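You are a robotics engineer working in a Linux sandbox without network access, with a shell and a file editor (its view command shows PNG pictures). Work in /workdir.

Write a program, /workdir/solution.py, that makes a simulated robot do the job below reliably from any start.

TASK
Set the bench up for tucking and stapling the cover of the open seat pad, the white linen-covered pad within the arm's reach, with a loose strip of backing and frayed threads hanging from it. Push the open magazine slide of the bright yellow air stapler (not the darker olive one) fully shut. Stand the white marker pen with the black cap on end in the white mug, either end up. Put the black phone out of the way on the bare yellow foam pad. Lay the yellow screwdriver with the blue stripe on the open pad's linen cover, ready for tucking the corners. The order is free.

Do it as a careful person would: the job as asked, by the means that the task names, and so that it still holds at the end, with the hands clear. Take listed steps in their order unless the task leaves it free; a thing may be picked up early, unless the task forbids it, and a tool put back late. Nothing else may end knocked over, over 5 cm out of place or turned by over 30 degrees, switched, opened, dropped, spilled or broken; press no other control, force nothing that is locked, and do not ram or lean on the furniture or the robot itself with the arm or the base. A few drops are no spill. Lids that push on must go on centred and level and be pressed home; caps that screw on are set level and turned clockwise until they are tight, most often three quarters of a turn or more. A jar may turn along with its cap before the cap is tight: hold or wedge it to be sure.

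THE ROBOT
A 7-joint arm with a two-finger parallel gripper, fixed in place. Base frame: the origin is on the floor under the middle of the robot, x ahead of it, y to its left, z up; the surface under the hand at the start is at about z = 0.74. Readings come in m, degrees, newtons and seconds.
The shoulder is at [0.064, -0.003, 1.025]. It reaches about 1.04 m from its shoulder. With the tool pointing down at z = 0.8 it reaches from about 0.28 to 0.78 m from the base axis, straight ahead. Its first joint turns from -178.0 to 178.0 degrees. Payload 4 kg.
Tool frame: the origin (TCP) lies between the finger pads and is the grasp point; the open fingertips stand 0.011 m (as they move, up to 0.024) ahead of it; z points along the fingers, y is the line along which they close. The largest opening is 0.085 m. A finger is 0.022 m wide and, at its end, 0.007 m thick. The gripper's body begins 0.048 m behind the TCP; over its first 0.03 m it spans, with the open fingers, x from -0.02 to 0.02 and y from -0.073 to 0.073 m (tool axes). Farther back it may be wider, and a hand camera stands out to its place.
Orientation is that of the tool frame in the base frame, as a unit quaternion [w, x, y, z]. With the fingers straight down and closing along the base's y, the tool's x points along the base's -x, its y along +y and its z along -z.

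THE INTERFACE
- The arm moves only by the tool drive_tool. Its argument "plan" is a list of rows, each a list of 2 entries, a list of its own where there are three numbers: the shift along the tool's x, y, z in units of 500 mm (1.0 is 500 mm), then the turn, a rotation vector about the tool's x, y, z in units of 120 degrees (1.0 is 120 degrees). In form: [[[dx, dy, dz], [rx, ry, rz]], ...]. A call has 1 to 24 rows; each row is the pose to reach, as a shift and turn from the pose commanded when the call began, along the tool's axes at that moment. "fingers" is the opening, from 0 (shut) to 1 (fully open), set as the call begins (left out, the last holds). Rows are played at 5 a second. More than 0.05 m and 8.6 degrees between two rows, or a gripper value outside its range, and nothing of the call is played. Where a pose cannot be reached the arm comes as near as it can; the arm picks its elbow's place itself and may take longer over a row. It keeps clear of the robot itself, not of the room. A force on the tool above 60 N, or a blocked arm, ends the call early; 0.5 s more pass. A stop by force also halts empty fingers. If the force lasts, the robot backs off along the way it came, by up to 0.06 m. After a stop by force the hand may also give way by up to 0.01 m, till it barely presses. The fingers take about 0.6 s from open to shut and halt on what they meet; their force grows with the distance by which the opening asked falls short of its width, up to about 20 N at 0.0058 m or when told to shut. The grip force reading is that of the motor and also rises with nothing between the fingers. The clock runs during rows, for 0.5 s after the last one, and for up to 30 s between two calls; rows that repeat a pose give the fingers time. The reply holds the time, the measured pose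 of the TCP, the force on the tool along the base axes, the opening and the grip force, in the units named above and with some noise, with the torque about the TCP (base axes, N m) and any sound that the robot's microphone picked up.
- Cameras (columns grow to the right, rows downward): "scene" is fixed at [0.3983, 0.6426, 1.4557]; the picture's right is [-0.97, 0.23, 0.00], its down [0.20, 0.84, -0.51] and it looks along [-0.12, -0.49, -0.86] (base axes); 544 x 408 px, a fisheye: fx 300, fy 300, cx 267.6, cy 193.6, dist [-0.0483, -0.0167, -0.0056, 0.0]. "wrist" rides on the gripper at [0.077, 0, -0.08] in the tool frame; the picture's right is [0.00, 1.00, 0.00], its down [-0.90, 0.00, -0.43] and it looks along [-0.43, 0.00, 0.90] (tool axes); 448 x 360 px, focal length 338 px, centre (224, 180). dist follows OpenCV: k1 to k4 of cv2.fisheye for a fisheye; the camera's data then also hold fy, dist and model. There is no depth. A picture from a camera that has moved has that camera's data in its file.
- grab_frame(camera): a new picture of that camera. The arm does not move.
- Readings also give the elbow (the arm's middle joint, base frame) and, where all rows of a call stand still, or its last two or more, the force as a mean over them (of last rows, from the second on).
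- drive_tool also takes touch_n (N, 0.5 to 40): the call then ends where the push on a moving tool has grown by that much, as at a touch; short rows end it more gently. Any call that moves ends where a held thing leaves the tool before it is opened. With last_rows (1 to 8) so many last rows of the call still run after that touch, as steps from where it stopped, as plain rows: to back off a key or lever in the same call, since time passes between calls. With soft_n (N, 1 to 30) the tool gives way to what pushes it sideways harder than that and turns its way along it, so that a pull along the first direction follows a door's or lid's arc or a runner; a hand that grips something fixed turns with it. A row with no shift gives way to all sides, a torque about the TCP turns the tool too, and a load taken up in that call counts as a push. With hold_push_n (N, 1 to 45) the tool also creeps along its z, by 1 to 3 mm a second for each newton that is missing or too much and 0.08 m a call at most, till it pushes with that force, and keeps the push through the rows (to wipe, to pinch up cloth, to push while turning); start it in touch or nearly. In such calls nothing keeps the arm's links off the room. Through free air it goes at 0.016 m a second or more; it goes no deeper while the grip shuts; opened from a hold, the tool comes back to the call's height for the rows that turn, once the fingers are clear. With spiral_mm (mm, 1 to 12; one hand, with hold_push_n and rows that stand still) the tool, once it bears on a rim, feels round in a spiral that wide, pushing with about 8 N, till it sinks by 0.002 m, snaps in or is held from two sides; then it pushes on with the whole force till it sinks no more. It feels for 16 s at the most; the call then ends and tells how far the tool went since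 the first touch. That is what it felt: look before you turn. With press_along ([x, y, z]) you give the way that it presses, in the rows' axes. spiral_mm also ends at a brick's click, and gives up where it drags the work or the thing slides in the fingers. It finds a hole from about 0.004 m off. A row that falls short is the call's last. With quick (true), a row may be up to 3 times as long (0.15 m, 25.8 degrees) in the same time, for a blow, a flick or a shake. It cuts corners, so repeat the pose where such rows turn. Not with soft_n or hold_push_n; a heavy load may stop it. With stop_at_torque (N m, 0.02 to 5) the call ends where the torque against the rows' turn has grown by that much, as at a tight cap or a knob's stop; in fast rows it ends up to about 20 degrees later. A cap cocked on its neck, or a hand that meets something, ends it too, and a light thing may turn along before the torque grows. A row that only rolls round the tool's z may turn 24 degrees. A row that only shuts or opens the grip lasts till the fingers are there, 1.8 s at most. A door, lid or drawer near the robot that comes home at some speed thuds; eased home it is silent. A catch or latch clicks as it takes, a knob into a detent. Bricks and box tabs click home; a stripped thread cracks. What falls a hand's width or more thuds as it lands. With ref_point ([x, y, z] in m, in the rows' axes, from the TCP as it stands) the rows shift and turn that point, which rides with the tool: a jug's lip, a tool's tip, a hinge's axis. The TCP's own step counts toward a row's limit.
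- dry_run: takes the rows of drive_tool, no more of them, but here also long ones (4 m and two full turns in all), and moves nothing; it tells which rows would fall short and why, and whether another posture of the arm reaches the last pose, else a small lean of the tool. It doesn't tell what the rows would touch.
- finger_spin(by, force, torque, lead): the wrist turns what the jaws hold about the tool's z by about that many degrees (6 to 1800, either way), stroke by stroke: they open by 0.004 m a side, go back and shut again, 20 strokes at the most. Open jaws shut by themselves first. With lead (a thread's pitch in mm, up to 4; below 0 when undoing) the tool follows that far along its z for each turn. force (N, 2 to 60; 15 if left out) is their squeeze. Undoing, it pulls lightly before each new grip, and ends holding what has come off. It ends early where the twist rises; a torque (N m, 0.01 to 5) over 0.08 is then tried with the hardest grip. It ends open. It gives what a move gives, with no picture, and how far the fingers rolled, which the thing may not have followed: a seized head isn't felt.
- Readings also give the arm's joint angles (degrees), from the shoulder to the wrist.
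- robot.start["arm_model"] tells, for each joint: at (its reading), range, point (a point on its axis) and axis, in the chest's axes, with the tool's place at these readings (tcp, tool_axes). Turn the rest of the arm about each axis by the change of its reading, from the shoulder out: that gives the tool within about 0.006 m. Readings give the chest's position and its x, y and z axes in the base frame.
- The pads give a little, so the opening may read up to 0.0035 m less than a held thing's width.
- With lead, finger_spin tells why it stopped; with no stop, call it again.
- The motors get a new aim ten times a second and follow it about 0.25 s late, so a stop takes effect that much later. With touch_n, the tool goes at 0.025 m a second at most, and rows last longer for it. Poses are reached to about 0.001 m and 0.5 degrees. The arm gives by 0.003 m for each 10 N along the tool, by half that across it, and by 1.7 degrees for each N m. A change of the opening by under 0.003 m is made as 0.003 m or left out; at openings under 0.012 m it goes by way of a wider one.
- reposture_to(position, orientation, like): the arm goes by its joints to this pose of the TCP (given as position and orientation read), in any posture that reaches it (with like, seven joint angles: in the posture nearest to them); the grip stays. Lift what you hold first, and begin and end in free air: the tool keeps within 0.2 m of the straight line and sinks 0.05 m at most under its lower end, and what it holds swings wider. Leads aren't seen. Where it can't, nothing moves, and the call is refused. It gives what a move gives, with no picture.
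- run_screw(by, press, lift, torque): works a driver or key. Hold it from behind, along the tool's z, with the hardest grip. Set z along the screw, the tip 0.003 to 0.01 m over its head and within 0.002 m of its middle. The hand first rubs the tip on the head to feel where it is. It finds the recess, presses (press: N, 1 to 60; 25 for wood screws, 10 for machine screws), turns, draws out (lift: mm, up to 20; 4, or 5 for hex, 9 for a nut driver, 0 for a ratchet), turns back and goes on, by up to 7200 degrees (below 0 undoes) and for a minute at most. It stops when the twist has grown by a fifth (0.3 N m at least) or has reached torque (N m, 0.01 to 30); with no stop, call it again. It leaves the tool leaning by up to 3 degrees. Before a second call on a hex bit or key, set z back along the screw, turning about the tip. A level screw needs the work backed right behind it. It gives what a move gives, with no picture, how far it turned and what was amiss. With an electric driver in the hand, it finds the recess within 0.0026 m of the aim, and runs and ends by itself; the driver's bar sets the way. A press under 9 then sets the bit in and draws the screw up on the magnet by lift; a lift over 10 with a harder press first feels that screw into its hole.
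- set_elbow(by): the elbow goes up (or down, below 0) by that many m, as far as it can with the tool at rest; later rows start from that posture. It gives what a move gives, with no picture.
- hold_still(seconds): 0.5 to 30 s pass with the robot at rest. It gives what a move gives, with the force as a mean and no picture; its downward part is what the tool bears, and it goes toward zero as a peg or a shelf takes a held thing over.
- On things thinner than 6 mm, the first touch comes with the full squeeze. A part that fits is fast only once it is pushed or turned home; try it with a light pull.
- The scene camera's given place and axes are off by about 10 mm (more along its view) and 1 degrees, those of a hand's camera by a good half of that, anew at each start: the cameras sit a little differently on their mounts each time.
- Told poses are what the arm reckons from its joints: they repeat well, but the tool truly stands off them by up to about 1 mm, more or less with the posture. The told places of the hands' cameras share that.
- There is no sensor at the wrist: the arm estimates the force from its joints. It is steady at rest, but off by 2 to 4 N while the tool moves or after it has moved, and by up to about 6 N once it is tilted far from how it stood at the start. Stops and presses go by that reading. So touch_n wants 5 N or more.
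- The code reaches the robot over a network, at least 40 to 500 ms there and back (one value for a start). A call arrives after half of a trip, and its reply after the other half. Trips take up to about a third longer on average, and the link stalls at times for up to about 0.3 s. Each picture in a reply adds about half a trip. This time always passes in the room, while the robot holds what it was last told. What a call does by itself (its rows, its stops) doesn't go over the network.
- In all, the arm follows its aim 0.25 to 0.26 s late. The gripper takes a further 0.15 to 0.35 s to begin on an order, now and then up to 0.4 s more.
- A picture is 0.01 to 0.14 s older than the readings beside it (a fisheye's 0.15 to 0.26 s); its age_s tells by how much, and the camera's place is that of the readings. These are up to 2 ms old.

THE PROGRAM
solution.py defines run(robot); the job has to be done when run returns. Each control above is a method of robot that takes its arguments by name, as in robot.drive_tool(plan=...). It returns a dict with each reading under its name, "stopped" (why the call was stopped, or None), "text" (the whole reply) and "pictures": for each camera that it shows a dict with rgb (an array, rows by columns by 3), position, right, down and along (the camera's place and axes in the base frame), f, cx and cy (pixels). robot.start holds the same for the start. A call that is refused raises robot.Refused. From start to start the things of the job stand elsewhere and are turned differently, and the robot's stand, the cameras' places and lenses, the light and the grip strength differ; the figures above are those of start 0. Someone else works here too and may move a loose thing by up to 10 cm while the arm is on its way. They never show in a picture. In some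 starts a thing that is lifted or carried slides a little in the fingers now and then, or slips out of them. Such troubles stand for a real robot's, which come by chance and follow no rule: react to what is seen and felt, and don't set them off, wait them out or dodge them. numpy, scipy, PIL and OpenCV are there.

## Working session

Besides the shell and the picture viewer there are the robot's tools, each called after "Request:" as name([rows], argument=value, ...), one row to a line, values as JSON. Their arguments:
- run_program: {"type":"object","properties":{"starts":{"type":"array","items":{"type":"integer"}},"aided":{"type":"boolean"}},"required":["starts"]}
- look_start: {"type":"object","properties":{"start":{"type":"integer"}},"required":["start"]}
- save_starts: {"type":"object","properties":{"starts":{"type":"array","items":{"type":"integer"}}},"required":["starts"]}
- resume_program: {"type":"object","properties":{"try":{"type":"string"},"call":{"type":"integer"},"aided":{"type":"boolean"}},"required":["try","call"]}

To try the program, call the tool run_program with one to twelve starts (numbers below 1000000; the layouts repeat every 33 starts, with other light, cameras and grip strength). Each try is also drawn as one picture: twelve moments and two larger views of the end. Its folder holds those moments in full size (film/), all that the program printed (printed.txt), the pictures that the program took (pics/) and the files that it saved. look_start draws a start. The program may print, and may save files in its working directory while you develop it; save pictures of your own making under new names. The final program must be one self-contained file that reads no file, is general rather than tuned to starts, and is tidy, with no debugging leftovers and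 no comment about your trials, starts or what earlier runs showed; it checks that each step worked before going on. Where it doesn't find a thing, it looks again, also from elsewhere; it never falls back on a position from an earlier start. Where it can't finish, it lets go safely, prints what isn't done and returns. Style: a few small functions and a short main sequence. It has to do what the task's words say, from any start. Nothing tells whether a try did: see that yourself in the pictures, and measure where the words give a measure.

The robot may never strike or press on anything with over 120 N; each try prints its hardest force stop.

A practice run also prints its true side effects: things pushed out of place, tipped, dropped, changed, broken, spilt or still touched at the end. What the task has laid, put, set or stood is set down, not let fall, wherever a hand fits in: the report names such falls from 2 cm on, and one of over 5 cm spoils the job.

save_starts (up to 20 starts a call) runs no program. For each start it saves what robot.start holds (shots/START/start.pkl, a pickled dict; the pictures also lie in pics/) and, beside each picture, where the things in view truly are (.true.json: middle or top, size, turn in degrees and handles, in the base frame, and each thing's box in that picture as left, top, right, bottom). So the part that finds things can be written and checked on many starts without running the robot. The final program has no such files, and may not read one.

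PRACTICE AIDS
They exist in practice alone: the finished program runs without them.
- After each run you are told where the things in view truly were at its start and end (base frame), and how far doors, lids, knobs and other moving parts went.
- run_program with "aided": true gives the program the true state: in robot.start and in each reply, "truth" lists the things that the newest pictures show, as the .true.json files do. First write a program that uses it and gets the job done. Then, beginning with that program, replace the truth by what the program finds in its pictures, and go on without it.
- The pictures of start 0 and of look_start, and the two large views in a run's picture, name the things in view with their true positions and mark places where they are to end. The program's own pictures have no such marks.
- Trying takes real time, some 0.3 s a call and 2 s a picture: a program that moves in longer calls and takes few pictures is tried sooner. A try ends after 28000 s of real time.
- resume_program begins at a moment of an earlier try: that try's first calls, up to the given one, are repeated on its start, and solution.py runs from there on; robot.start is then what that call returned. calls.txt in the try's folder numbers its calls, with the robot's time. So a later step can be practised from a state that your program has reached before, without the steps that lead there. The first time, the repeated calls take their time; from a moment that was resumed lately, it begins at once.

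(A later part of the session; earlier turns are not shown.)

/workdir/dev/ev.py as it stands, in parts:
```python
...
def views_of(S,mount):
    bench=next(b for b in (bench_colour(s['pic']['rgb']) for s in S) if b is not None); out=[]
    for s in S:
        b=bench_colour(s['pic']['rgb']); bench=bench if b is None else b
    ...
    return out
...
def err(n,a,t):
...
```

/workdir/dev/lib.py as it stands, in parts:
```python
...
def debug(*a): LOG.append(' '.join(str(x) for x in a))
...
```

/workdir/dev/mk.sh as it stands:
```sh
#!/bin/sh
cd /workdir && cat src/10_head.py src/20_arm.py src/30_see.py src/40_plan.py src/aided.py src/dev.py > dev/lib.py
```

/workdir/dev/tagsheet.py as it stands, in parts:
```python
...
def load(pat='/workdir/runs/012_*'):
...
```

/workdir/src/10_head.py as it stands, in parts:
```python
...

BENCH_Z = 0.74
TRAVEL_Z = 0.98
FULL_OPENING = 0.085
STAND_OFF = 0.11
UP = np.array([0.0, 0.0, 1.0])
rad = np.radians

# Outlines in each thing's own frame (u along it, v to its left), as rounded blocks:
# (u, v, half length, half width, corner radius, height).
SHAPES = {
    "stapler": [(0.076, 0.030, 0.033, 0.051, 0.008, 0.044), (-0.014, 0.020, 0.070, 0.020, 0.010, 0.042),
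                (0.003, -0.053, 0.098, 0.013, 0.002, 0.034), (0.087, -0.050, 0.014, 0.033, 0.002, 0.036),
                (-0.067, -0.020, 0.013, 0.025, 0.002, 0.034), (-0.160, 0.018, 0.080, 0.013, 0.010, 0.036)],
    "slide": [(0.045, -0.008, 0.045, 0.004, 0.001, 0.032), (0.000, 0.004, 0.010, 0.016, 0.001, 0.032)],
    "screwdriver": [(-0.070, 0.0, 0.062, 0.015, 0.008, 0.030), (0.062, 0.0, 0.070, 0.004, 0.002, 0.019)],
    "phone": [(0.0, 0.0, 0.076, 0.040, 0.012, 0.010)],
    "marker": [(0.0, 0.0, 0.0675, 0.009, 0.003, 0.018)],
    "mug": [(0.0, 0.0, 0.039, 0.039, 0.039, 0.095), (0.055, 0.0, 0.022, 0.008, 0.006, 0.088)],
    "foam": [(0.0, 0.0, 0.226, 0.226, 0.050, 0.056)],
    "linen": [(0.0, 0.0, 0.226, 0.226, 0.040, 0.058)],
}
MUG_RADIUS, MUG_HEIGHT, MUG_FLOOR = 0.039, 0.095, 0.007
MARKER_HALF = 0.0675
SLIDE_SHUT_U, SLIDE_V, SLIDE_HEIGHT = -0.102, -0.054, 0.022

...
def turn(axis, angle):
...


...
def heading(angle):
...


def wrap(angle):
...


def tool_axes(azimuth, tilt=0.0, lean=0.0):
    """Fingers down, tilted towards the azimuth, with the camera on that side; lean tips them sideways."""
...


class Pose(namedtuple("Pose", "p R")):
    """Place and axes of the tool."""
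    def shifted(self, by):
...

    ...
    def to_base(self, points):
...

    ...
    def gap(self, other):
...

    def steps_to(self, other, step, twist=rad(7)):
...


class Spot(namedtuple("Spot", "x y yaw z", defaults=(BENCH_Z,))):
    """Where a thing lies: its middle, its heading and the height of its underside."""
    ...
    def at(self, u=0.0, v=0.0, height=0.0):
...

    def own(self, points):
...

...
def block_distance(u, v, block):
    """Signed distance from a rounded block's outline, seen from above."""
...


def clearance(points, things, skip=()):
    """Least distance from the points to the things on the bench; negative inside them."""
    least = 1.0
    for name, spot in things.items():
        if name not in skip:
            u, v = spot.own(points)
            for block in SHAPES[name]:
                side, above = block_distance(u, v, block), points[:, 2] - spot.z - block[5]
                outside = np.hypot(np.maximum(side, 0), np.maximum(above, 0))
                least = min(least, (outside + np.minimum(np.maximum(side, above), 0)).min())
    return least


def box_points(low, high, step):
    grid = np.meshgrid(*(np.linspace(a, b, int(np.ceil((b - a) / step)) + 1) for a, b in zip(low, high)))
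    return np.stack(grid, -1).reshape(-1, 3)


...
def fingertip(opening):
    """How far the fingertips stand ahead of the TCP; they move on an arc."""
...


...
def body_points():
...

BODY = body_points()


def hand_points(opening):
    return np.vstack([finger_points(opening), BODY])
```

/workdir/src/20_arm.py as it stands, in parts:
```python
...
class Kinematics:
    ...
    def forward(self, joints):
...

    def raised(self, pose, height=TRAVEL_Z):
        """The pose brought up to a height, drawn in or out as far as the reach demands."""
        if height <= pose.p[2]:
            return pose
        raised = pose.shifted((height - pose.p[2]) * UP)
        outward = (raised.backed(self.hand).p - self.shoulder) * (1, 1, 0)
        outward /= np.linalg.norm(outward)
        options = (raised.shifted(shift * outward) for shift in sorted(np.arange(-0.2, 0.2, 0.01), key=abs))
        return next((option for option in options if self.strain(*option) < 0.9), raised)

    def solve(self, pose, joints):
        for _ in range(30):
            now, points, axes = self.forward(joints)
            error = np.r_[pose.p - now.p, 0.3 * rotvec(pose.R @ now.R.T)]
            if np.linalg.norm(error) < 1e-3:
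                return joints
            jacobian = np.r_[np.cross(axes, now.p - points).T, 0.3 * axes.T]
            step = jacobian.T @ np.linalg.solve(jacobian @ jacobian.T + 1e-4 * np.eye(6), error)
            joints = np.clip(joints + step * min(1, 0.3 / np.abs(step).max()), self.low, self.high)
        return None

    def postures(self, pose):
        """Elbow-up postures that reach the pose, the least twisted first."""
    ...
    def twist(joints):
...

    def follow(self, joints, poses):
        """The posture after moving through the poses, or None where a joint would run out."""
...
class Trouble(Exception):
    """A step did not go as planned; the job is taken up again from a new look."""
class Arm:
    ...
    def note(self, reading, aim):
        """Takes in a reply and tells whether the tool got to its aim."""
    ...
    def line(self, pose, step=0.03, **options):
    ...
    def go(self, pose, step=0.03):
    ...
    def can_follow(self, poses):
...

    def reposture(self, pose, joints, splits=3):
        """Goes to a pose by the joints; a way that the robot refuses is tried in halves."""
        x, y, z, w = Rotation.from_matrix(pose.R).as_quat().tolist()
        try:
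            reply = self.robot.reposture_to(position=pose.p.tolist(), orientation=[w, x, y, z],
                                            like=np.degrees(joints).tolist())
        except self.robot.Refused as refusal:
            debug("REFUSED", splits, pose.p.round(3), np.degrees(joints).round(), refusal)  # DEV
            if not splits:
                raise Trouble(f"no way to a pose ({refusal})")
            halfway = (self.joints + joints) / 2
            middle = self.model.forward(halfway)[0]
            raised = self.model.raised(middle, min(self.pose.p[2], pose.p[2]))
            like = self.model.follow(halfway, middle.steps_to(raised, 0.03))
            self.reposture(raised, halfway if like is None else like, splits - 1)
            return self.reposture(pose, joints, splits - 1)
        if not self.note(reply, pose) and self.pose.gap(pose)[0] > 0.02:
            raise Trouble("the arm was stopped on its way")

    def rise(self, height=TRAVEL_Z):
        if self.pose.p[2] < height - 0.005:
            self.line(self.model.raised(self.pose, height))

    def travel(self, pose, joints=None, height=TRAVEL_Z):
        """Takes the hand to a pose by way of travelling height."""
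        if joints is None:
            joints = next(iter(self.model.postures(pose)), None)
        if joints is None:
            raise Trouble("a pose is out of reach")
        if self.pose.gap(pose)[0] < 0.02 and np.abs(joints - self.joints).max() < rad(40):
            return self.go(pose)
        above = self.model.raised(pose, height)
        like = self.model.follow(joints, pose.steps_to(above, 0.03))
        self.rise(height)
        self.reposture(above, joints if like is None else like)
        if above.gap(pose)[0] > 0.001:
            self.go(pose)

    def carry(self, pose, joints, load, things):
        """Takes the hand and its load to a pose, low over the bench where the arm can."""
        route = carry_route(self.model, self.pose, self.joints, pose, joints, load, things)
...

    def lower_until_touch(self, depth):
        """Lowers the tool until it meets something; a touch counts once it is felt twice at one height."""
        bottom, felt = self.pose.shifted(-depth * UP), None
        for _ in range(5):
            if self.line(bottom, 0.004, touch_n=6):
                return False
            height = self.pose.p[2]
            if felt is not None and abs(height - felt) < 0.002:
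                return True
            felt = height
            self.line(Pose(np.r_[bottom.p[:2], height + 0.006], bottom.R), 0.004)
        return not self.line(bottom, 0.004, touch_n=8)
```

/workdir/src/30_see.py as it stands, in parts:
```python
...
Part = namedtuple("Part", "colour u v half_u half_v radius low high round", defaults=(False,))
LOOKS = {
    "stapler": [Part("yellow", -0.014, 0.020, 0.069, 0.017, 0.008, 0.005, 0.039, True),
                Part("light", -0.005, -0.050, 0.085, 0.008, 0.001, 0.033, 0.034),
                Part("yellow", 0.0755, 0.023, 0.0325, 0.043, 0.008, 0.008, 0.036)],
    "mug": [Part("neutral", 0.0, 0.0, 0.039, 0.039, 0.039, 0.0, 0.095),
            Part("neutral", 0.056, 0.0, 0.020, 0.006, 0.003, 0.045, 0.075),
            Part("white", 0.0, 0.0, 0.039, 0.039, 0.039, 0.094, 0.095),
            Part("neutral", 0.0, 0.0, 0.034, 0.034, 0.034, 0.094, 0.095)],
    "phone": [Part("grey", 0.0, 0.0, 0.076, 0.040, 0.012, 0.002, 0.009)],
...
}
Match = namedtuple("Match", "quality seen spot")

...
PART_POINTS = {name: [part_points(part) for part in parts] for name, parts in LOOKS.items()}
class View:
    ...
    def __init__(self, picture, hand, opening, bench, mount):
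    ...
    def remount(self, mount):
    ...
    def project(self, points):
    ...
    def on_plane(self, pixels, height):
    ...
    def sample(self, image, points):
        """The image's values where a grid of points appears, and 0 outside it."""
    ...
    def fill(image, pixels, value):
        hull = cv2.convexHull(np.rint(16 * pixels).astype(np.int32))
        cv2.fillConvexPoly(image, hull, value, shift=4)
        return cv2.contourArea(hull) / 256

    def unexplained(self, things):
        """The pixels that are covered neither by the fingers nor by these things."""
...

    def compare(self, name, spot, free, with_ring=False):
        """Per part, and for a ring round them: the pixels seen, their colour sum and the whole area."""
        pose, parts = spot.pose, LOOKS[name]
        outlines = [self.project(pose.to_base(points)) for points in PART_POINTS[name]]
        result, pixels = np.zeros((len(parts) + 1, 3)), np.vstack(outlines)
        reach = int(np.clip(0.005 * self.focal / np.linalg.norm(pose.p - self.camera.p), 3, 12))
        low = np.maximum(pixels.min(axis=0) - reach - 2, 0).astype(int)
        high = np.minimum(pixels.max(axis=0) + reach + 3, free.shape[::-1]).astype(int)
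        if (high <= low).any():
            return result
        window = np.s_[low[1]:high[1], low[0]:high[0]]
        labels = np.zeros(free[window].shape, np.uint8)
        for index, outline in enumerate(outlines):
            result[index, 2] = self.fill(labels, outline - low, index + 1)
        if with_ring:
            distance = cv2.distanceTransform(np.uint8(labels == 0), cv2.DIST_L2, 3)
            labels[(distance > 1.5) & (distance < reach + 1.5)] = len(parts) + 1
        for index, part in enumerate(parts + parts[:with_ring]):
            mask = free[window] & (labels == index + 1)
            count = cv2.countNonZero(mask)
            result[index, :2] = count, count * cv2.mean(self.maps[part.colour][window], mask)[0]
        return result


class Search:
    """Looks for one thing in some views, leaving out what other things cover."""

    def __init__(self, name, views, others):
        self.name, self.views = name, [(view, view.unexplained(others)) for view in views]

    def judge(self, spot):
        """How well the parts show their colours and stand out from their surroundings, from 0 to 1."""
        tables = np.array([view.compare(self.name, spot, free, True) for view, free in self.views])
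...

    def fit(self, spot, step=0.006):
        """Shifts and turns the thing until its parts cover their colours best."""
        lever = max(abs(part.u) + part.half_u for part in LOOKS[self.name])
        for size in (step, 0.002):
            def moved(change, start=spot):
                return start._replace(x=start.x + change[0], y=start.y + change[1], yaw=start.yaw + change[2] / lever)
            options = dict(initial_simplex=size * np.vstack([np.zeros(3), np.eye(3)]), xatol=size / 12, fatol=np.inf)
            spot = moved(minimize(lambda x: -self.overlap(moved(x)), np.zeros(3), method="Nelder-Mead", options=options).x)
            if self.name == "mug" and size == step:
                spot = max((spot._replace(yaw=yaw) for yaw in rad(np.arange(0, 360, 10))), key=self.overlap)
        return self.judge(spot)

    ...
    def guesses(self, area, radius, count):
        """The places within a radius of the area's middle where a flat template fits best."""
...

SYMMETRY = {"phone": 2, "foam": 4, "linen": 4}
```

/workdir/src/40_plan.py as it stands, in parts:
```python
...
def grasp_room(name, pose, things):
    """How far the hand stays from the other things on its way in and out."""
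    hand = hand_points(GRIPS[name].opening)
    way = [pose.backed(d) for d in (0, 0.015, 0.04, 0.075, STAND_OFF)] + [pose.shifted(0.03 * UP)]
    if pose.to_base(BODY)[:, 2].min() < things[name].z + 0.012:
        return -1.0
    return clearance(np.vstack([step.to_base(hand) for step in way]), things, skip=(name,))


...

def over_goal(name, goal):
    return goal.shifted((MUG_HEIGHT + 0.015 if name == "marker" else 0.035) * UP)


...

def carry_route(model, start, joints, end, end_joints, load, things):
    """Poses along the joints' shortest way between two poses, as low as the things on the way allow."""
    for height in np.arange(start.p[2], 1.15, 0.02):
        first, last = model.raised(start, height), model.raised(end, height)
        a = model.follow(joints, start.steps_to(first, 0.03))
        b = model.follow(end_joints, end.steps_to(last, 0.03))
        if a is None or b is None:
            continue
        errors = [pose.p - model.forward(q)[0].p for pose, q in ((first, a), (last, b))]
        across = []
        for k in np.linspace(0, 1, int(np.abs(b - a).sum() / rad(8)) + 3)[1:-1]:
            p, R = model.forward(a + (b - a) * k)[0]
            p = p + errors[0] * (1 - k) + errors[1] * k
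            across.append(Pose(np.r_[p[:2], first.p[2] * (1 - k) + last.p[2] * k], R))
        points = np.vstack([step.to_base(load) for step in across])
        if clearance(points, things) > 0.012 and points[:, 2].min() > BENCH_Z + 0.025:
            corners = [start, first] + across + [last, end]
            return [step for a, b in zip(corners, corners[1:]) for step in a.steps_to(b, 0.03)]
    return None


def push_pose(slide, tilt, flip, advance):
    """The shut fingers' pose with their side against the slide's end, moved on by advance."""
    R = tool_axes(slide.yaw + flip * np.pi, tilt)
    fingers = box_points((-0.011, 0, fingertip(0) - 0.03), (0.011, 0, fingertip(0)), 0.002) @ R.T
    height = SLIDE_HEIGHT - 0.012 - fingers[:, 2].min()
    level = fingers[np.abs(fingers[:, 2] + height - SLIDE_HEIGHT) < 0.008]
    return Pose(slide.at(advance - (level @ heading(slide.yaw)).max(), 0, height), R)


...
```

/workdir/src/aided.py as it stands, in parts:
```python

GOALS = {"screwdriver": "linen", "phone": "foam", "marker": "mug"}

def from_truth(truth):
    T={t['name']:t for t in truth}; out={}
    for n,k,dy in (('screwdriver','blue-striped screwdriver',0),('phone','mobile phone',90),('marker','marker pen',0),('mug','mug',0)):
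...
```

```bash
cd /workdir && python - <<'E'
import re
def sub(f,a,b,cnt=1):
    s=open(f).read(); assert a in s,(f,a); open(f,'w').write(s.replace(a,b,cnt))
def between(f,a,b,new):
    s=open(f).read(); i=s.index(a); j=s.index(b,i) if b else len(s); open(f,'w').write(s[:i]+new+s[j:])
H,A,S,P='src/10_head.py','src/20_arm.py','src/30_see.py','src/40_plan.py'
sub(H,'''BENCH_Z = 0.74
TRAVEL_Z = 0.98
''','''BENCH_Z = 0.74
PAD_Z = 0.796
TRAVEL_Z = 0.96
''')
sub(H,'''# Outlines in each''','''GOALS = {"screwdriver": "linen", "phone": "foam", "marker": "mug"}
PADS = ("foam", "linen")

# Outlines in each''')
sub(H,'''    "slide": [(0.045, -0.008, 0.045, 0.004, 0.001, 0.032), (0.000, 0.004, 0.010, 0.016, 0.001, 0.032)],
''','''    "slide": [(0.045, -0.008, 0.045, 0.004, 0.001, 0.032), (0.002, 0.004, 0.008, 0.016, 0.001, 0.032)],
''')
sub(H,'''    "foam": [(0.0, 0.0, 0.226''','''    "standing marker": [(0.0, 0.0, 0.05, 0.05, 0.05, 0.142)],
    "foam": [(0.0, 0.0, 0.226''')
sub(H,'''MUG_RADIUS, MUG_HEIGHT, MUG_FLOOR = 0.039, 0.095, 0.007''','''MUG_HEIGHT, MUG_FLOOR = 0.095, 0.007''')
sub(H,'''SLIDE_SHUT_U, SLIDE_V, SLIDE_HEIGHT = -0.102, -0.054, 0.022''','''SLIDE_SHUT_U, SLIDE_V, SLIDE_HEIGHT, SLIDE_TRAVEL = -0.102, -0.054, 0.022, 0.11''')
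sub(H,'''def box_points(''','''def skyline(points, things, margin):
    """The height of the highest thing within a margin of each point, seen from above."""
    top = np.full(len(points), BENCH_Z)
    for name, spot in things.items():
        u, v = spot.own(points)
        for block in SHAPES[name]:
            top = np.where(block_distance(u, v, block) < margin, np.maximum(top, spot.z + block[5]), top)
    return top


def pad_under(spot, things):
    """The name of the pad under a spot's middle, or None."""
    return next((pad for pad in PADS if pad in things and block_distance(*things[pad].own(spot.at()), SHAPES[pad][0]) < 0), None)


def slide_spot(stapler, gap):
    """Where the end of the magazine slide is when it stands open by the gap."""
    return Spot(*stapler.at(SLIDE_SHUT_U - gap, SLIDE_V)[:2], stapler.yaw)


def box_points(''')
sub('src/aided.py','''GOALS = {"screwdriver": "linen", "phone": "foam", "marker": "mug"}
''','')

between(A,'    def raised(','    def solve(','''    def lifted(self, pose, joints, height=TRAVEL_Z):
        """The pose and posture with the arm swung up at the shoulder until the hand is above a height."""
        start, hand = self.forward(joints)[0], hand_points(FULL_OPENING)
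        for swing in rad(np.arange(0, 60, 1.0)):
            posture = joints - swing * np.eye(7)[1]
            now = self.forward(posture)[0]
            raised = Pose(pose.p + now.p - start.p, now.R @ start.R.T @ pose.R)
            if raised.to_base(hand)[:, 2].min() > height:
                break
        return raised, posture

''')
between(A,'    def reposture(','    def lower_until_touch(','''    def reposture(self, pose, joints, splits=3):
        """Goes to a pose by the joints; a way that the robot refuses is tried in halves, then straight."""
        x, y, z, w = Rotation.from_matrix(pose.R).as_quat().tolist()
        try:
            reply = self.robot.reposture_to(position=pose.p.tolist(), orientation=[w, x, y, z],
                                            like=np.degrees(joints).tolist())
        except self.robot.Refused as refusal:
            debug("REFUSED", splits, pose.p.round(3), np.degrees(joints).round(), refusal)  # DEV
            if np.abs(joints - self.joints).max() < rad(50) and self.can_follow(self.pose.steps_to(pose, 0.03)):
                return self.go(pose)
            if not splits:
                raise Trouble(f"no way to a pose ({refusal})")
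            halfway = (self.joints + joints) / 2
            self.reposture(*self.model.lifted(self.model.forward(halfway)[0], halfway), splits - 1)
            return self.reposture(pose, joints, splits - 1)
        if not self.note(reply, pose) and self.pose.gap(pose)[0] > 0.02:
            raise Trouble("the arm was stopped on its way")

    def rise(self, height=TRAVEL_Z):
        above = self.model.lifted(self.pose, self.joints, height)[0]
        if above.gap(self.pose)[0] > 0.015:
            self.line(above)

    def travel(self, pose, joints, height=TRAVEL_Z):
        """Takes the hand to a pose by way of travelling height."""
        if self.pose.gap(pose)[0] > 0.02 or np.abs(joints - self.joints).max() > rad(40):
            self.rise(height)
            self.reposture(*self.model.lifted(pose, joints, height))
        if self.pose.gap(pose)[0] > 0.001 or self.pose.gap(pose)[1] > rad(0.5):
            self.go(pose)

    def visit(self, poses):
        """Takes the hand to the first of the poses that it can get to."""
        for pose in poses:
            for joints in self.model.postures(pose)[:1]:
                try:
                    self.travel(pose, joints)
                    return True
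                except Trouble:
                    debug("VISIT FAILED")  # DEV
                    continue
        return False

''')

between(S,'LOOKS = {','    "mug": [','''LOOKS = {
    "stapler": [Part("yellow", -0.014, 0.020, 0.069, 0.017, 0.008, 0.005, 0.039, True),
                Part("light", -0.005, -0.050, 0.085, 0.008, 0.001, 0.033, 0.034),
                Part("yellow", 0.0785, 0.023, 0.0295, 0.043, 0.008, 0.008, 0.036)],
    "slide": [Part("light", 0.002, 0.016, 0.006, 0.004, 0.001, 0.029, 0.030),
              Part("black", 0.0045, 0.0, 0.0045, 0.011, 0.001, 0.018, 0.028),
              Part("black", 0.030, -0.008, 0.030, 0.003, 0.001, 0.018, 0.028)],
''')
between(S,'    "marker": [','    "foam": [','''    "marker": [Part("white", -0.020, 0.0, 0.0395, 0.0084, 0.001, 0.0, 0.0168, True),
               Part("black", 0.0435, 0.0, 0.024, 0.009, 0.001, 0.0, 0.018, True),
               Part("black", -0.0635, 0.0, 0.004, 0.008, 0.001, 0.0, 0.0168, True)],
    "screwdriver": [Part("handle", -0.088, 0.0, 0.044, 0.0145, 0.005, 0.0, 0.029, True),
                    Part("handle", -0.031, 0.0, 0.014, 0.011, 0.003, 0.004, 0.026, True),
                    Part("neutral", 0.060, 0.0, 0.070, 0.003, 0.001, 0.010, 0.016, True),
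                    Part("blue", -0.088, 0.0, 0.034, 0.007, 0.003, 0.028, 0.029)],
''')
sub(S,'''Match = namedtuple''','''SYMMETRY = {"phone": 2, "foam": 4, "linen": 4}
Match = namedtuple''')
between(S,'\n\nSYMMETRY = {"phone": 2, "foam": 4, "linen": 4}\n',None,'') if open(S).read().rstrip().endswith('"linen": 4}') else None
sub(S,'''        for name, spot in things.items():
            for points in PART_POINTS[name]:''','''        for name, spot in things.items():
            for points in PART_POINTS.get(name, ()):''')
between(S,'    def compare(','class Search','''    def share_seen(self, name, spot, free):
        points = spot.pose.to_base(np.vstack(PART_POINTS[name]))
        return self.sample(np.float32(free), points[None]).mean()

    def compare(self, name, spot, free, with_ring=False):
        """For each part, and for a ring round them: the number of pixels seen and the sum of their colour."""
        pose, parts = spot.pose, LOOKS[name]
        outlines = [self.project(pose.to_base(points)) for points in PART_POINTS[name]]
        result, pixels = np.zeros((len(parts) + 1, 2)), np.vstack(outlines)
        reach = int(np.clip(0.005 * self.focal / np.linalg.norm(pose.p - self.camera.p), 3, 12))
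        low = np.maximum(pixels.min(axis=0) - reach - 2, 0).astype(int)
        high = np.minimum(pixels.max(axis=0) + reach + 3, free.shape[::-1]).astype(int)
        if (high <= low).any():
            return result
        window = np.s_[low[1]:high[1], low[0]:high[0]]
        labels = np.zeros(free[window].shape, np.uint8)
        for index, outline in enumerate(outlines):
            self.fill(labels, outline - low, index + 1)
        if with_ring:
            distance = cv2.distanceTransform(np.uint8(labels == 0), cv2.DIST_L2, 3)
            labels[(distance > 1.5) & (distance < reach + 1.5)] = len(parts) + 1
        for index, part in enumerate(parts + parts[:with_ring]):
            mask = free[window] & (labels == index + 1)
            count = cv2.countNonZero(mask)
            result[index] = count, count * cv2.mean(self.maps[part.colour][window], mask)[0]
        return result


''')
sub(S,'''        hull = cv2.convexHull(np.rint(16 * pixels).astype(np.int32))
        cv2.fillConvexPoly(image, hull, value, shift=4)
        return cv2.contourArea(hull) / 256
''','''        cv2.fillConvexPoly(image, cv2.convexHull(np.rint(16 * pixels).astype(np.int32)), value, shift=4)
''')
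between(S,'    def __init__(self, name, views, others)','    def fit(','''    def __init__(self, name, views, things):
        others = {other: spot for other, spot in things.items() if other not in (name, "slide") + PADS}
        self.name, self.views = name, [(view, view.unexplained(others)) for view in views]

    def judge(self, spot):
        """How well the parts show their colours and stand out from their surroundings, from 0 to 1."""
        count, total = sum(view.compare(self.name, spot, free, True) for view, free in self.views).T
        seen = max(view.share_seen(self.name, spot, free) for view, free in self.views)
        share, weight = total / np.maximum(count, 1), np.sqrt(count[:-1])
        return Match(share[:-1] @ weight / max(weight.sum(), 1) - share[-1], seen, spot)

    def overlap(self, spot):
        count, total = sum(view.compare(self.name, spot, free) for view, free in self.views).T
        return (total - 0.5 * count).sum()

''')
open(S,'a').write('''

def candidates(name, views, things, area, radius):
    """Fits of the thing within a radius of the area's middle, on the bench or on a pad, the best first."""
    search, found = Search(name, views, things), []
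    for level in (BENCH_Z, PAD_Z) if name in GOALS else (BENCH_Z,):
        for guess in search.guesses(area._replace(z=level), radius, 4):
            if name in PADS or (level == PAD_Z) == bool(pad_under(guess, things)):
                found.append(search.fit(guess))
    return sorted(found, reverse=True)


def slide_gap(view, stapler):
    """How far the magazine slide stands open."""
    search = Search("slide", [view], {})
    return max(np.arange(-0.004, SLIDE_TRAVEL + 0.005, 0.0005), key=lambda gap: search.overlap(slide_spot(stapler, gap)))


def fit_mount(name, views, spots, things, mount):
    """The camera's offset from its told pose that makes its sightings of one thing agree, and the misfit left."""
    for _ in range(3):
        spots = [Search(name, [view], things).fit(spot).spot for view, spot in zip(views, spots)]
        pixels = [view.project(spot.at((0.0, 0.03), 0, 0.005)) for view, spot in zip(views, spots)]

        def sightings(offset):
            for view, pair in zip(views, pixels):
                view.remount(offset)
                middle, ahead = view.on_plane(pair, spots[0].z + 0.005)
                yield Spot(*middle[:2], np.arctan2(*(ahead - middle)[1::-1]), spots[0].z)

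        def misfit(offset):
            table = np.array(list(sightings(offset)))[:, :3]
            table[:, 2] = wrap(2 * (table[:, 2] - table[0, 2])) / 2
            return np.r_[((table - table.mean(axis=0)) / (0.0007, 0.0007, rad(0.25))).ravel(),
                         offset / (0.005, 0.005, 0.008, 0.012, 0.012, 0.012)]

        mount = least_squares(misfit, mount, x_scale=0.01).x
        spots = list(sightings(mount))
    debug("mount", (mount * ([1000] * 3 + [57.3] * 3)).round(2), misfit(mount).round(1))  # DEV
    return mount, np.abs(misfit(mount)[:-6]).max()
''')

sub(P,'''    return clearance(np.vstack([step.to_base(hand) for step in way]), things, skip=(name,))''','''    return clearance(np.vstack([step.to_base(hand) for step in way]), things, (name, pad_under(things[name], things)))''')
sub(P,'''def over_goal(name, goal):
    return goal.shifted((MUG_HEIGHT + 0.015 if name == "marker" else 0.035) * UP)''','''def over_goal(name, goal):
    return goal.shifted((0.018 + (MUG_HEIGHT - MUG_FLOOR if name == "marker" else 0)) * UP)''')
between(P,'def carry_route(','def push_pose(','''def carry_route(model, start, joints, end, end_joints, load, things, floor):
    """Poses along the joints' shortest way between two poses, as low as the floor and the things allow."""
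    errors = [pose.p - model.forward(q)[0].p for pose, q in ((start, joints), (end, end_joints))]
    poses, heights = [], []
    for k in np.linspace(0, 1, int(np.abs(end_joints - joints).sum() / rad(5)) + 3):
        pose = model.forward(joints + (end_joints - joints) * k)[0].shifted(errors[0] * (1 - k) + errors[1] * k)
        points = pose.to_base(load)
        poses.append(pose)
        heights.append(pose.p[2] + (np.maximum(skyline(points, things, 0.03) + 0.018, floor) - points[:, 2]).max())
    heights = ndimage.uniform_filter1d(ndimage.maximum_filter1d(heights, 5), 3)
    corners = [start] + [Pose(np.r_[p[:2], z], R) for (p, R), z in zip(poses, heights)] + [end]
    return [step for a, b in zip(corners, corners[1:]) for step in a.steps_to(b, 0.03)]


def look_poses(model, target, distance, things, roll=0, slant=0, aim=(0.0, 0.0)):
    """Poses from which the camera sees the target at the aim in its picture, those nearest the wish first."""
    outward, options = np.arctan2(*(target - model.shoulder)[1::-1]), []
    sight = distance * (CAMERA_AXES @ (*aim, 1.0)) + CAMERA_PLACE
    for swing, tip in itertools.product(range(-90, 91, 15), range(-30, 46, 5)):
        R = tool_axes(outward + rad(roll + swing), rad(slant + tip) + CAMERA_TILT)
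        pose = Pose(target - R @ sight, R)
        strain = model.strain(*pose)
        if strain < 0.9:
            options.append((abs(swing) / 30 + abs(tip) / (5 if slant > 30 else 15) + strain ** 2, pose))
    for _, pose in sorted(options, key=lambda option: option[0])[:20]:
        if clearance(pose.to_base(hand_points(FULL_OPENING)), things) > 0.03:
            yield pose


''')
between(P,'def push_pose(',None,'''def push_pose(stapler, gap, tilt, flip):
    """The shut fingers' pose with their side against the end of a slide that is open by the gap."""
    R = tool_axes(stapler.yaw + flip * np.pi, tilt)
    fingers = box_points((-0.011, 0, fingertip(0) - 0.03), (0.011, 0, fingertip(0)), 0.002) @ R.T
    height = SLIDE_HEIGHT - 0.012 - fingers[:, 2].min()
    level = fingers[np.abs(fingers[:, 2] + height - SLIDE_HEIGHT) < 0.008]
    return Pose(slide_spot(stapler, gap).at(-(level @ heading(stapler.yaw)).max(), 0, height), R)


def plan_push(model, things, gap):
    """Tilt, roll and posture for pushing the slide home from the gap, or None."""
    options = []
    for flip, tilt in itertools.product((0, 1), rad([0, 8, -8, 16, -16, 24])):
        start, end = (push_pose(things["stapler"], place, tilt, flip) for place in (gap, -0.008))
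        ready = start.shifted(0.06 * UP)
        way = ready.steps_to(start, 0.03) + start.steps_to(end, 0.03)
        room = clearance(np.vstack([step.to_base(hand_points(0)) for step in way]), things, ("stapler", "slide"))
        strain = max(model.strain(*step) for step in [ready] + way)
        for joints in model.postures(ready):
            if room > 0.002 and model.follow(joints, way) is not None:
                options.append((abs(tilt - rad(4)) * 4 + strain ** 2 + flip + model.twist(joints), tilt, flip, joints))
    return min(options, key=lambda option: option[0])[1:] if options else None
''')
sub(H,'''BODY = body_points()
''','''BODY = body_points()
CAMERA_PLACE, CAMERA_TILT = np.array([0.077, 0.0, -0.08]), rad(25.5)
CAMERA_AXES = turn((0, 1, 0), -CAMERA_TILT) @ turn(UP, np.pi / 2)
''')
E
tail -5 src/30_see.py | head -0; grep -n "SYMMETRY" src/30_see.py; dev/mk.sh; cat > /tmp/t2.py <<'E'
import sys; sys.path.insert(0,'/workdir/dev')
from ev import *
print(CAMERA_AXES)
R=tagsheet.load('/workdir/runs/012*')
for r,S in R.items():
    V=views_of(S,np.zeros(6)); sv=[v for s,v in zip(S,V) if s['tag'] in('start','survey')]
    th={}
    for s in S[:12]: th={**from_truth(s['truth']),**th}
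    things={}; print(r)
    for n in ('foam','linen','stapler','mug','phone','marker','screwdriver'):
        t0=time.time(); C=candidates(n,sv,things,Spot(0.3,0,0),1.0)
        if C: things[n]=C[0].spot
        print('  %-12s'%n,C and err(n,C[0].spot,th[n]).round(0),[(round(c.quality,2),round(float(c.seen),2),int(1000*c.spot.distance(th[n]))) for c in C],'%.1fs'%(time.time()-t0))
E
python /tmp/t2.py 2>&1 | sed 's/np.float64//g'
```

```text
28:SYMMETRY = {"phone": 2, "foam": 4, "linen": 4}
189:        for yaw in rad(np.arange(0, 360 // SYMMETRY.get(self.name, 1), 10)):
[[ 0.   -0.9  -0.43]
 [ 1.    0.    0.  ]
 [ 0.   -0.43  0.9 ]]
012_start10
  foam         [-13.   5.   1.] [((0.88), 0.71, 13), ((0.0), 0.0, 958)] 0.1s
  linen        [10.  3.  1.] [((0.85), 0.69, 10), ((0.0), 0.01, 831)] 0.1s
  stapler      [-4. -5. -1.] [((0.58), 1.0, 6), ((0.53), 1.0, 47), ((0.51), 1.0, 107), ((0.5), 1.0, 131)] 1.8s
  mug          [8. 3. 1.] [((0.8), 0.98, 8)] 2.3s
  phone        [-179.  768.  -10.] [((0.66), 0.75, 788), ((0.66), 0.75, 2), ((0.41), 0.5, 302), ((0.39), 0.75, 526)] 0.9s
  marker       [ 348. -353.   91.] [((0.88), 0.31, 495), ((0.65), 0.5, 251), ((0.57), 0.83, 183), ((0.5), 0.5, 195)] 3.7s
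  screwdriver  [ 210. -417.  157.] [((1.0), 0.25, 466), ((1.0), 0.27, 313), ((0.86), 0.23, 283), ((0.79), 0.21, 448)] 4.3s
012_start11
  foam         [ 1.  2. -0.] [((0.89), 0.5, 2), ((0.0), 0.0, 1062), ((0.0), 0.0, 1212)] 0.1s
  linen        [13.  3. -1.] [((0.82), 0.5, 13), ((0.0), 0.0, 751)] 0.1s
  stapler      [-0. -6. -0.] [((0.69), 1.0, 5), ((0.53), 1.0, 47), ((0.51), 1.0, 111), ((0.43), 0.99, 119)] 2.0s
  mug          [ 1.  3. -0.] [((0.76), 1.0, 3), ((0.28), 0.85, 158), ((0.1), 0.88, 335)] 2.4s
  phone        [-5.  0. -1.] [((0.91), 0.75, 4), ((0.32), 1.0, 757), ((0.3), 0.75, 675), ((0.29), 1.0, 761), ((0.29), 1.0, 762), ((0.29), 1.0, 474)] 0.9s
  marker       [-364.  514.   39.] [((0.8), 0.29, 630), ((0.78), 0.29, 670), ((0.66), 1.0, 5), ((0.59), 1.0, 36)] 3.6s
  screwdriver  [-302. -318.  135.] [((1.0), 0.3, 438), ((1.0), 0.3, 441), ((1.0), 0.3, 683), ((0.83), 0.27, 689), ((0.65), 1.0, 1)] 4.3s
012_start12
  foam         [-3.  7.  0.] [((0.95), 0.53, 7), ((0.0), 0.0, 905), ((0.0), 0.0, 894)] 0.2s
  linen        [11.  3. -1.] [((0.77), 1.0, 11), ((0.0), 0.0, 697)] 0.1s
  stapler      [10. -1. -1.] [((0.71), 1.0, 10), ((0.56), 0.95, 55), ((0.51), 1.0, 119), ((0.47), 0.78, 114)] 1.8s
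  mug          [ 7. -2.  1.] [((0.78), 1.0, 6), ((0.13), 1.0, 182), ((0.0), 1.0, 839)] 2.5s
  phone        [-5.  1.  0.] [((0.91), 0.75, 5), ((0.29), 0.75, 737), ((0.28), 0.75, 765)] 0.9s
  marker       [-386.  113.  -90.] [((0.77), 0.28, 401), ((0.72), 1.0, 7), ((0.61), 0.1, 393), ((0.54), 1.0, 34)] 3.4s
  screwdriver  [-453.  -18.   53.] [((1.0), 0.22, 453), ((0.61), 1.0, 2), ((0.4), 1.0, 868), ((0.38), 1.0, 156)] 4.4s
012_start13
  foam         [ 1.  3. -1.] [((0.81), 0.54, 3), ((0.0), 0.0, 969), ((0.0), 0.0, 979)] 0.2s
  linen        [-2. -2.  1.] [((0.52), 1.0, 2), ((0.0), 0.0, 678), ((0.0), 0.0, 818)] 0.2s
  stapler      [ 6. -5. -1.] [((0.71), 1.0, 7), ((0.5), 0.86, 134), ((0.5), 1.0, 121), ((0.44), 0.92, 52)] 2.0s
  mug          [-7. -0.  7.] [((0.51), 1.0, 6)] 2.3s
  phone        [1. 2. 0.] [((0.77), 1.0, 2), ((0.54), 0.97, 785), ((0.37), 1.0, 622), ((0.33), 0.75, 707)] 0.9s
  marker       [-2.  2. -5.] [((0.38), 1.0, 2), ((0.37), 0.48, 374), ((0.33), 0.33, 425), ((0.28), 1.0, 692), ((-0.0), 0.0, 434)] 3.7s
  screwdriver  [ 151.  -51. -126.] [((0.89), 0.31, 159), ((0.64), 0.85, 9), ((0.45), 0.8, 763), ((0.36), 1.0, 163)] 4.4s
012_start14
  foam         [-7.  3. -0.] [((0.88), 0.51, 7), ((0.0), 0.0, 949), ((0.0), 0.0, 946)] 0.2s
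  linen        [-23.   4.  -0.] [((0.64), 0.75, 23), ((0.0), 0.0, 907), ((0.0), 0.0, 999)] 0.1s
  stapler      [ 1.  2. -1.] [((0.68), 1.0, 2), ((0.54), 1.0, 52), ((0.53), 1.0, 105), ((0.49), 1.0, 134)] 1.8s
  mug          [ 3. -0.  5.] [((0.65), 1.0, 3)] 2.0s
  phone        [-1.  1. -0.] [((0.9), 1.0, 2), ((0.51), 1.0, 792), ((0.5), 1.0, 772), ((0.3), 1.0, 925)] 0.8s
  marker       [ 881.  419. -156.] [((0.94), 0.17, 975), ((0.72), 1.0, 2), ((0.52), 0.2, 214), ((0.48), 0.33, 188)] 3.4s
  screwdriver  [-210. -421.   58.] [((0.89), 0.32, 470), ((0.88), 0.19, 436), ((0.82), 0.36, 412), ((0.66), 1.0, 3), ((0.4), 1.0, 1492), ((0.39), 1.0, 1501)] 4.2s
012_start3
  foam         [ 0. -1.  0.] [((0.89), 0.46, 0), ((0.0), 0.0, 1219), ((0.0), 0.0, 1276)] 0.1s
  linen        [16. -4. -1.] [((0.87), 0.88, 16), ((0.0), 0.0, 916)] 0.1s
  stapler      [ 4. -6. -3.] [((0.64), 1.0, 7), ((0.46), 1.0, 116), ((0.42), 1.0, 45), ((0.4), 1.0, 121)] 1.6s
  mug          [-5. -1.  0.] [((0.66), 1.0, 5), ((0.11), 1.0, 1002), ((-0.02), 1.0, 743)] 2.4s
  phone        [-8. -1. -1.] [((0.82), 1.0, 7), ((0.14), 0.75, 424), ((0.0), 0.98, 450), ((0.0), 1.0, 450)] 0.8s
  marker       [-0. -6. -1.] [((0.65), 1.0, 6), ((0.59), 1.0, 484), ((0.58), 1.0, 492), ((0.58), 1.0, 485)] 3.3s
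  screwdriver  [-446. -361.  145.] [((1.0), 0.3, 573), ((1.0), 0.26, 515), ((0.88), 0.21, 534)] 4.1s
012_start4
  foam         [-4. -5. -0.] [((0.89), 0.5, 6), ((0.0), 0.0, 978), ((0.0), 0.0, 1083)] 0.2s
  linen        [-15.  -2.   1.] [((0.58), 0.98, 15), ((0.0), 0.0, 784), ((0.0), 0.0, 696)] 0.1s
  stapler      [ 3.  1. -0.] [((0.63), 1.0, 3), ((0.52), 0.95, 52), ((0.51), 1.0, 107), ((0.47), 0.91, 122)] 1.7s
  mug          [-6. -6.  2.] [((0.78), 1.0, 8)] 2.1s
  phone        [-1.  4.  2.] [((0.82), 1.0, 4), ((0.32), 0.75, 614), ((0.29), 0.75, 617), ((0.29), 0.75, 617)] 0.8s
  marker       [-3. -0. -4.] [((0.53), 1.0, 3), ((0.39), 0.11, 416), ((0.37), 0.07, 413), ((0.27), 1.0, 727)] 3.2s
  screwdriver  [-221. -347.  115.] [((0.94), 0.27, 411), ((0.64), 0.78, 7), ((0.41), 1.0, 175), ((0.35), 1.0, 928)] 3.9s
012_start6
  foam         [-2. -2. -1.] [((0.86), 0.5, 2), ((0.0), 0.0, 953), ((0.0), 0.0, 970)] 0.1s
  linen        [-5. -2. -1.] [((0.63), 0.75, 5), ((0.26), 0.19, 681), ((0.0), 0.0, 664)] 0.2s
  stapler      [ 3. -4.  0.] [((0.65), 1.0, 5), ((0.55), 1.0, 56), ((0.55), 1.0, 108), ((0.5), 0.97, 121)] 1.8s
  mug          [-4. -4. -1.] [((0.82), 1.0, 5), ((0.52), 0.27, 1668), ((0.12), 1.0, 312)] 2.3s
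  phone        [-7.  3. -0.] [((0.88), 1.0, 7), ((0.34), 1.0, 713), ((0.29), 0.5, 532), ((0.28), 0.5, 533)] 0.9s
  marker       [4. 1. 0.] [((0.66), 1.0, 3), ((0.58), 0.44, 397), ((0.51), 0.38, 1253), ((0.37), 0.97, 750), ((0.21), 1.0, 752)] 3.4s
  screwdriver  [-515.  114.   66.] [((0.84), 0.39, 527), ((0.46), 1.0, 2), ((0.41), 1.0, 884), ((0.33), 1.0, 742)] 4.2s
012_start7
  foam         [-4.  0.  0.] [((0.9), 0.65, 4), ((0.0), 0.0, 930), ((0.0), 0.0, 1034)] 0.1s
  linen        [ 6.  6. -1.] [((0.95), 0.5, 8), ((0.0), 0.0, 721)] 0.1s
  stapler      [-0.  0. -1.] [((0.68), 1.0, 0), ((0.54), 1.0, 51), ((0.53), 1.0, 113), ((0.46), 0.95, 129)] 1.7s
  mug          [-2. -3.  1.] [((0.68), 1.0, 3)] 2.1s
  phone        [-1. -2.  0.] [((0.83), 1.0, 2), ((0.35), 0.74, 702), ((0.34), 1.0, 1119), ((0.24), 1.0, 782)] 0.8s
  marker       [ 263.  326. -118.] [((0.76), 0.48, 418), ((0.71), 1.0, 1), ((0.51), 0.2, 402), ((0.16), 0.05, 390)] 3.2s
  screwdriver  [ 157. -464.  154.] [((1.0), 0.3, 489), ((0.85), 0.24, 471), ((0.82), 0.3, 206), ((0.73), 1.0, 2), ((0.46), 1.0, 153)] 3.8s
012_start8
  foam         [-1. -1. -0.] [((0.94), 0.65, 0), ((0.0), 0.0, 1035), ((0.0), 0.0, 878)] 0.1s
  linen        [ 7. -3. -1.] [((0.78), 0.75, 7), ((0.0), 0.0, 793), ((0.0), 0.0, 839)] 0.1s
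  stapler      [ 1. -1. -1.] [((0.7), 1.0, 1), ((0.58), 1.0, 115), ((0.52), 1.0, 50), ((0.47), 1.0, 105)] 1.6s
  mug          [-3.  2. -3.] [((0.79), 0.79, 3), ((-0.01), 1.0, 1017)] 2.1s
  phone        [-2. -3. -1.] [((0.89), 1.0, 3)] 0.7s
  marker       [-3.  4. -1.] [((0.69), 1.0, 5), ((0.65), 0.1, 316), ((0.59), 0.16, 324), ((0.53), 1.0, 40)] 3.2s
  screwdriver  [-184. -703.   84.] [((0.6), 0.74, 726), ((0.59), 1.0, 2), ((0.57), 0.78, 783), ((0.4), 1.0, 159)] 3.9s
```

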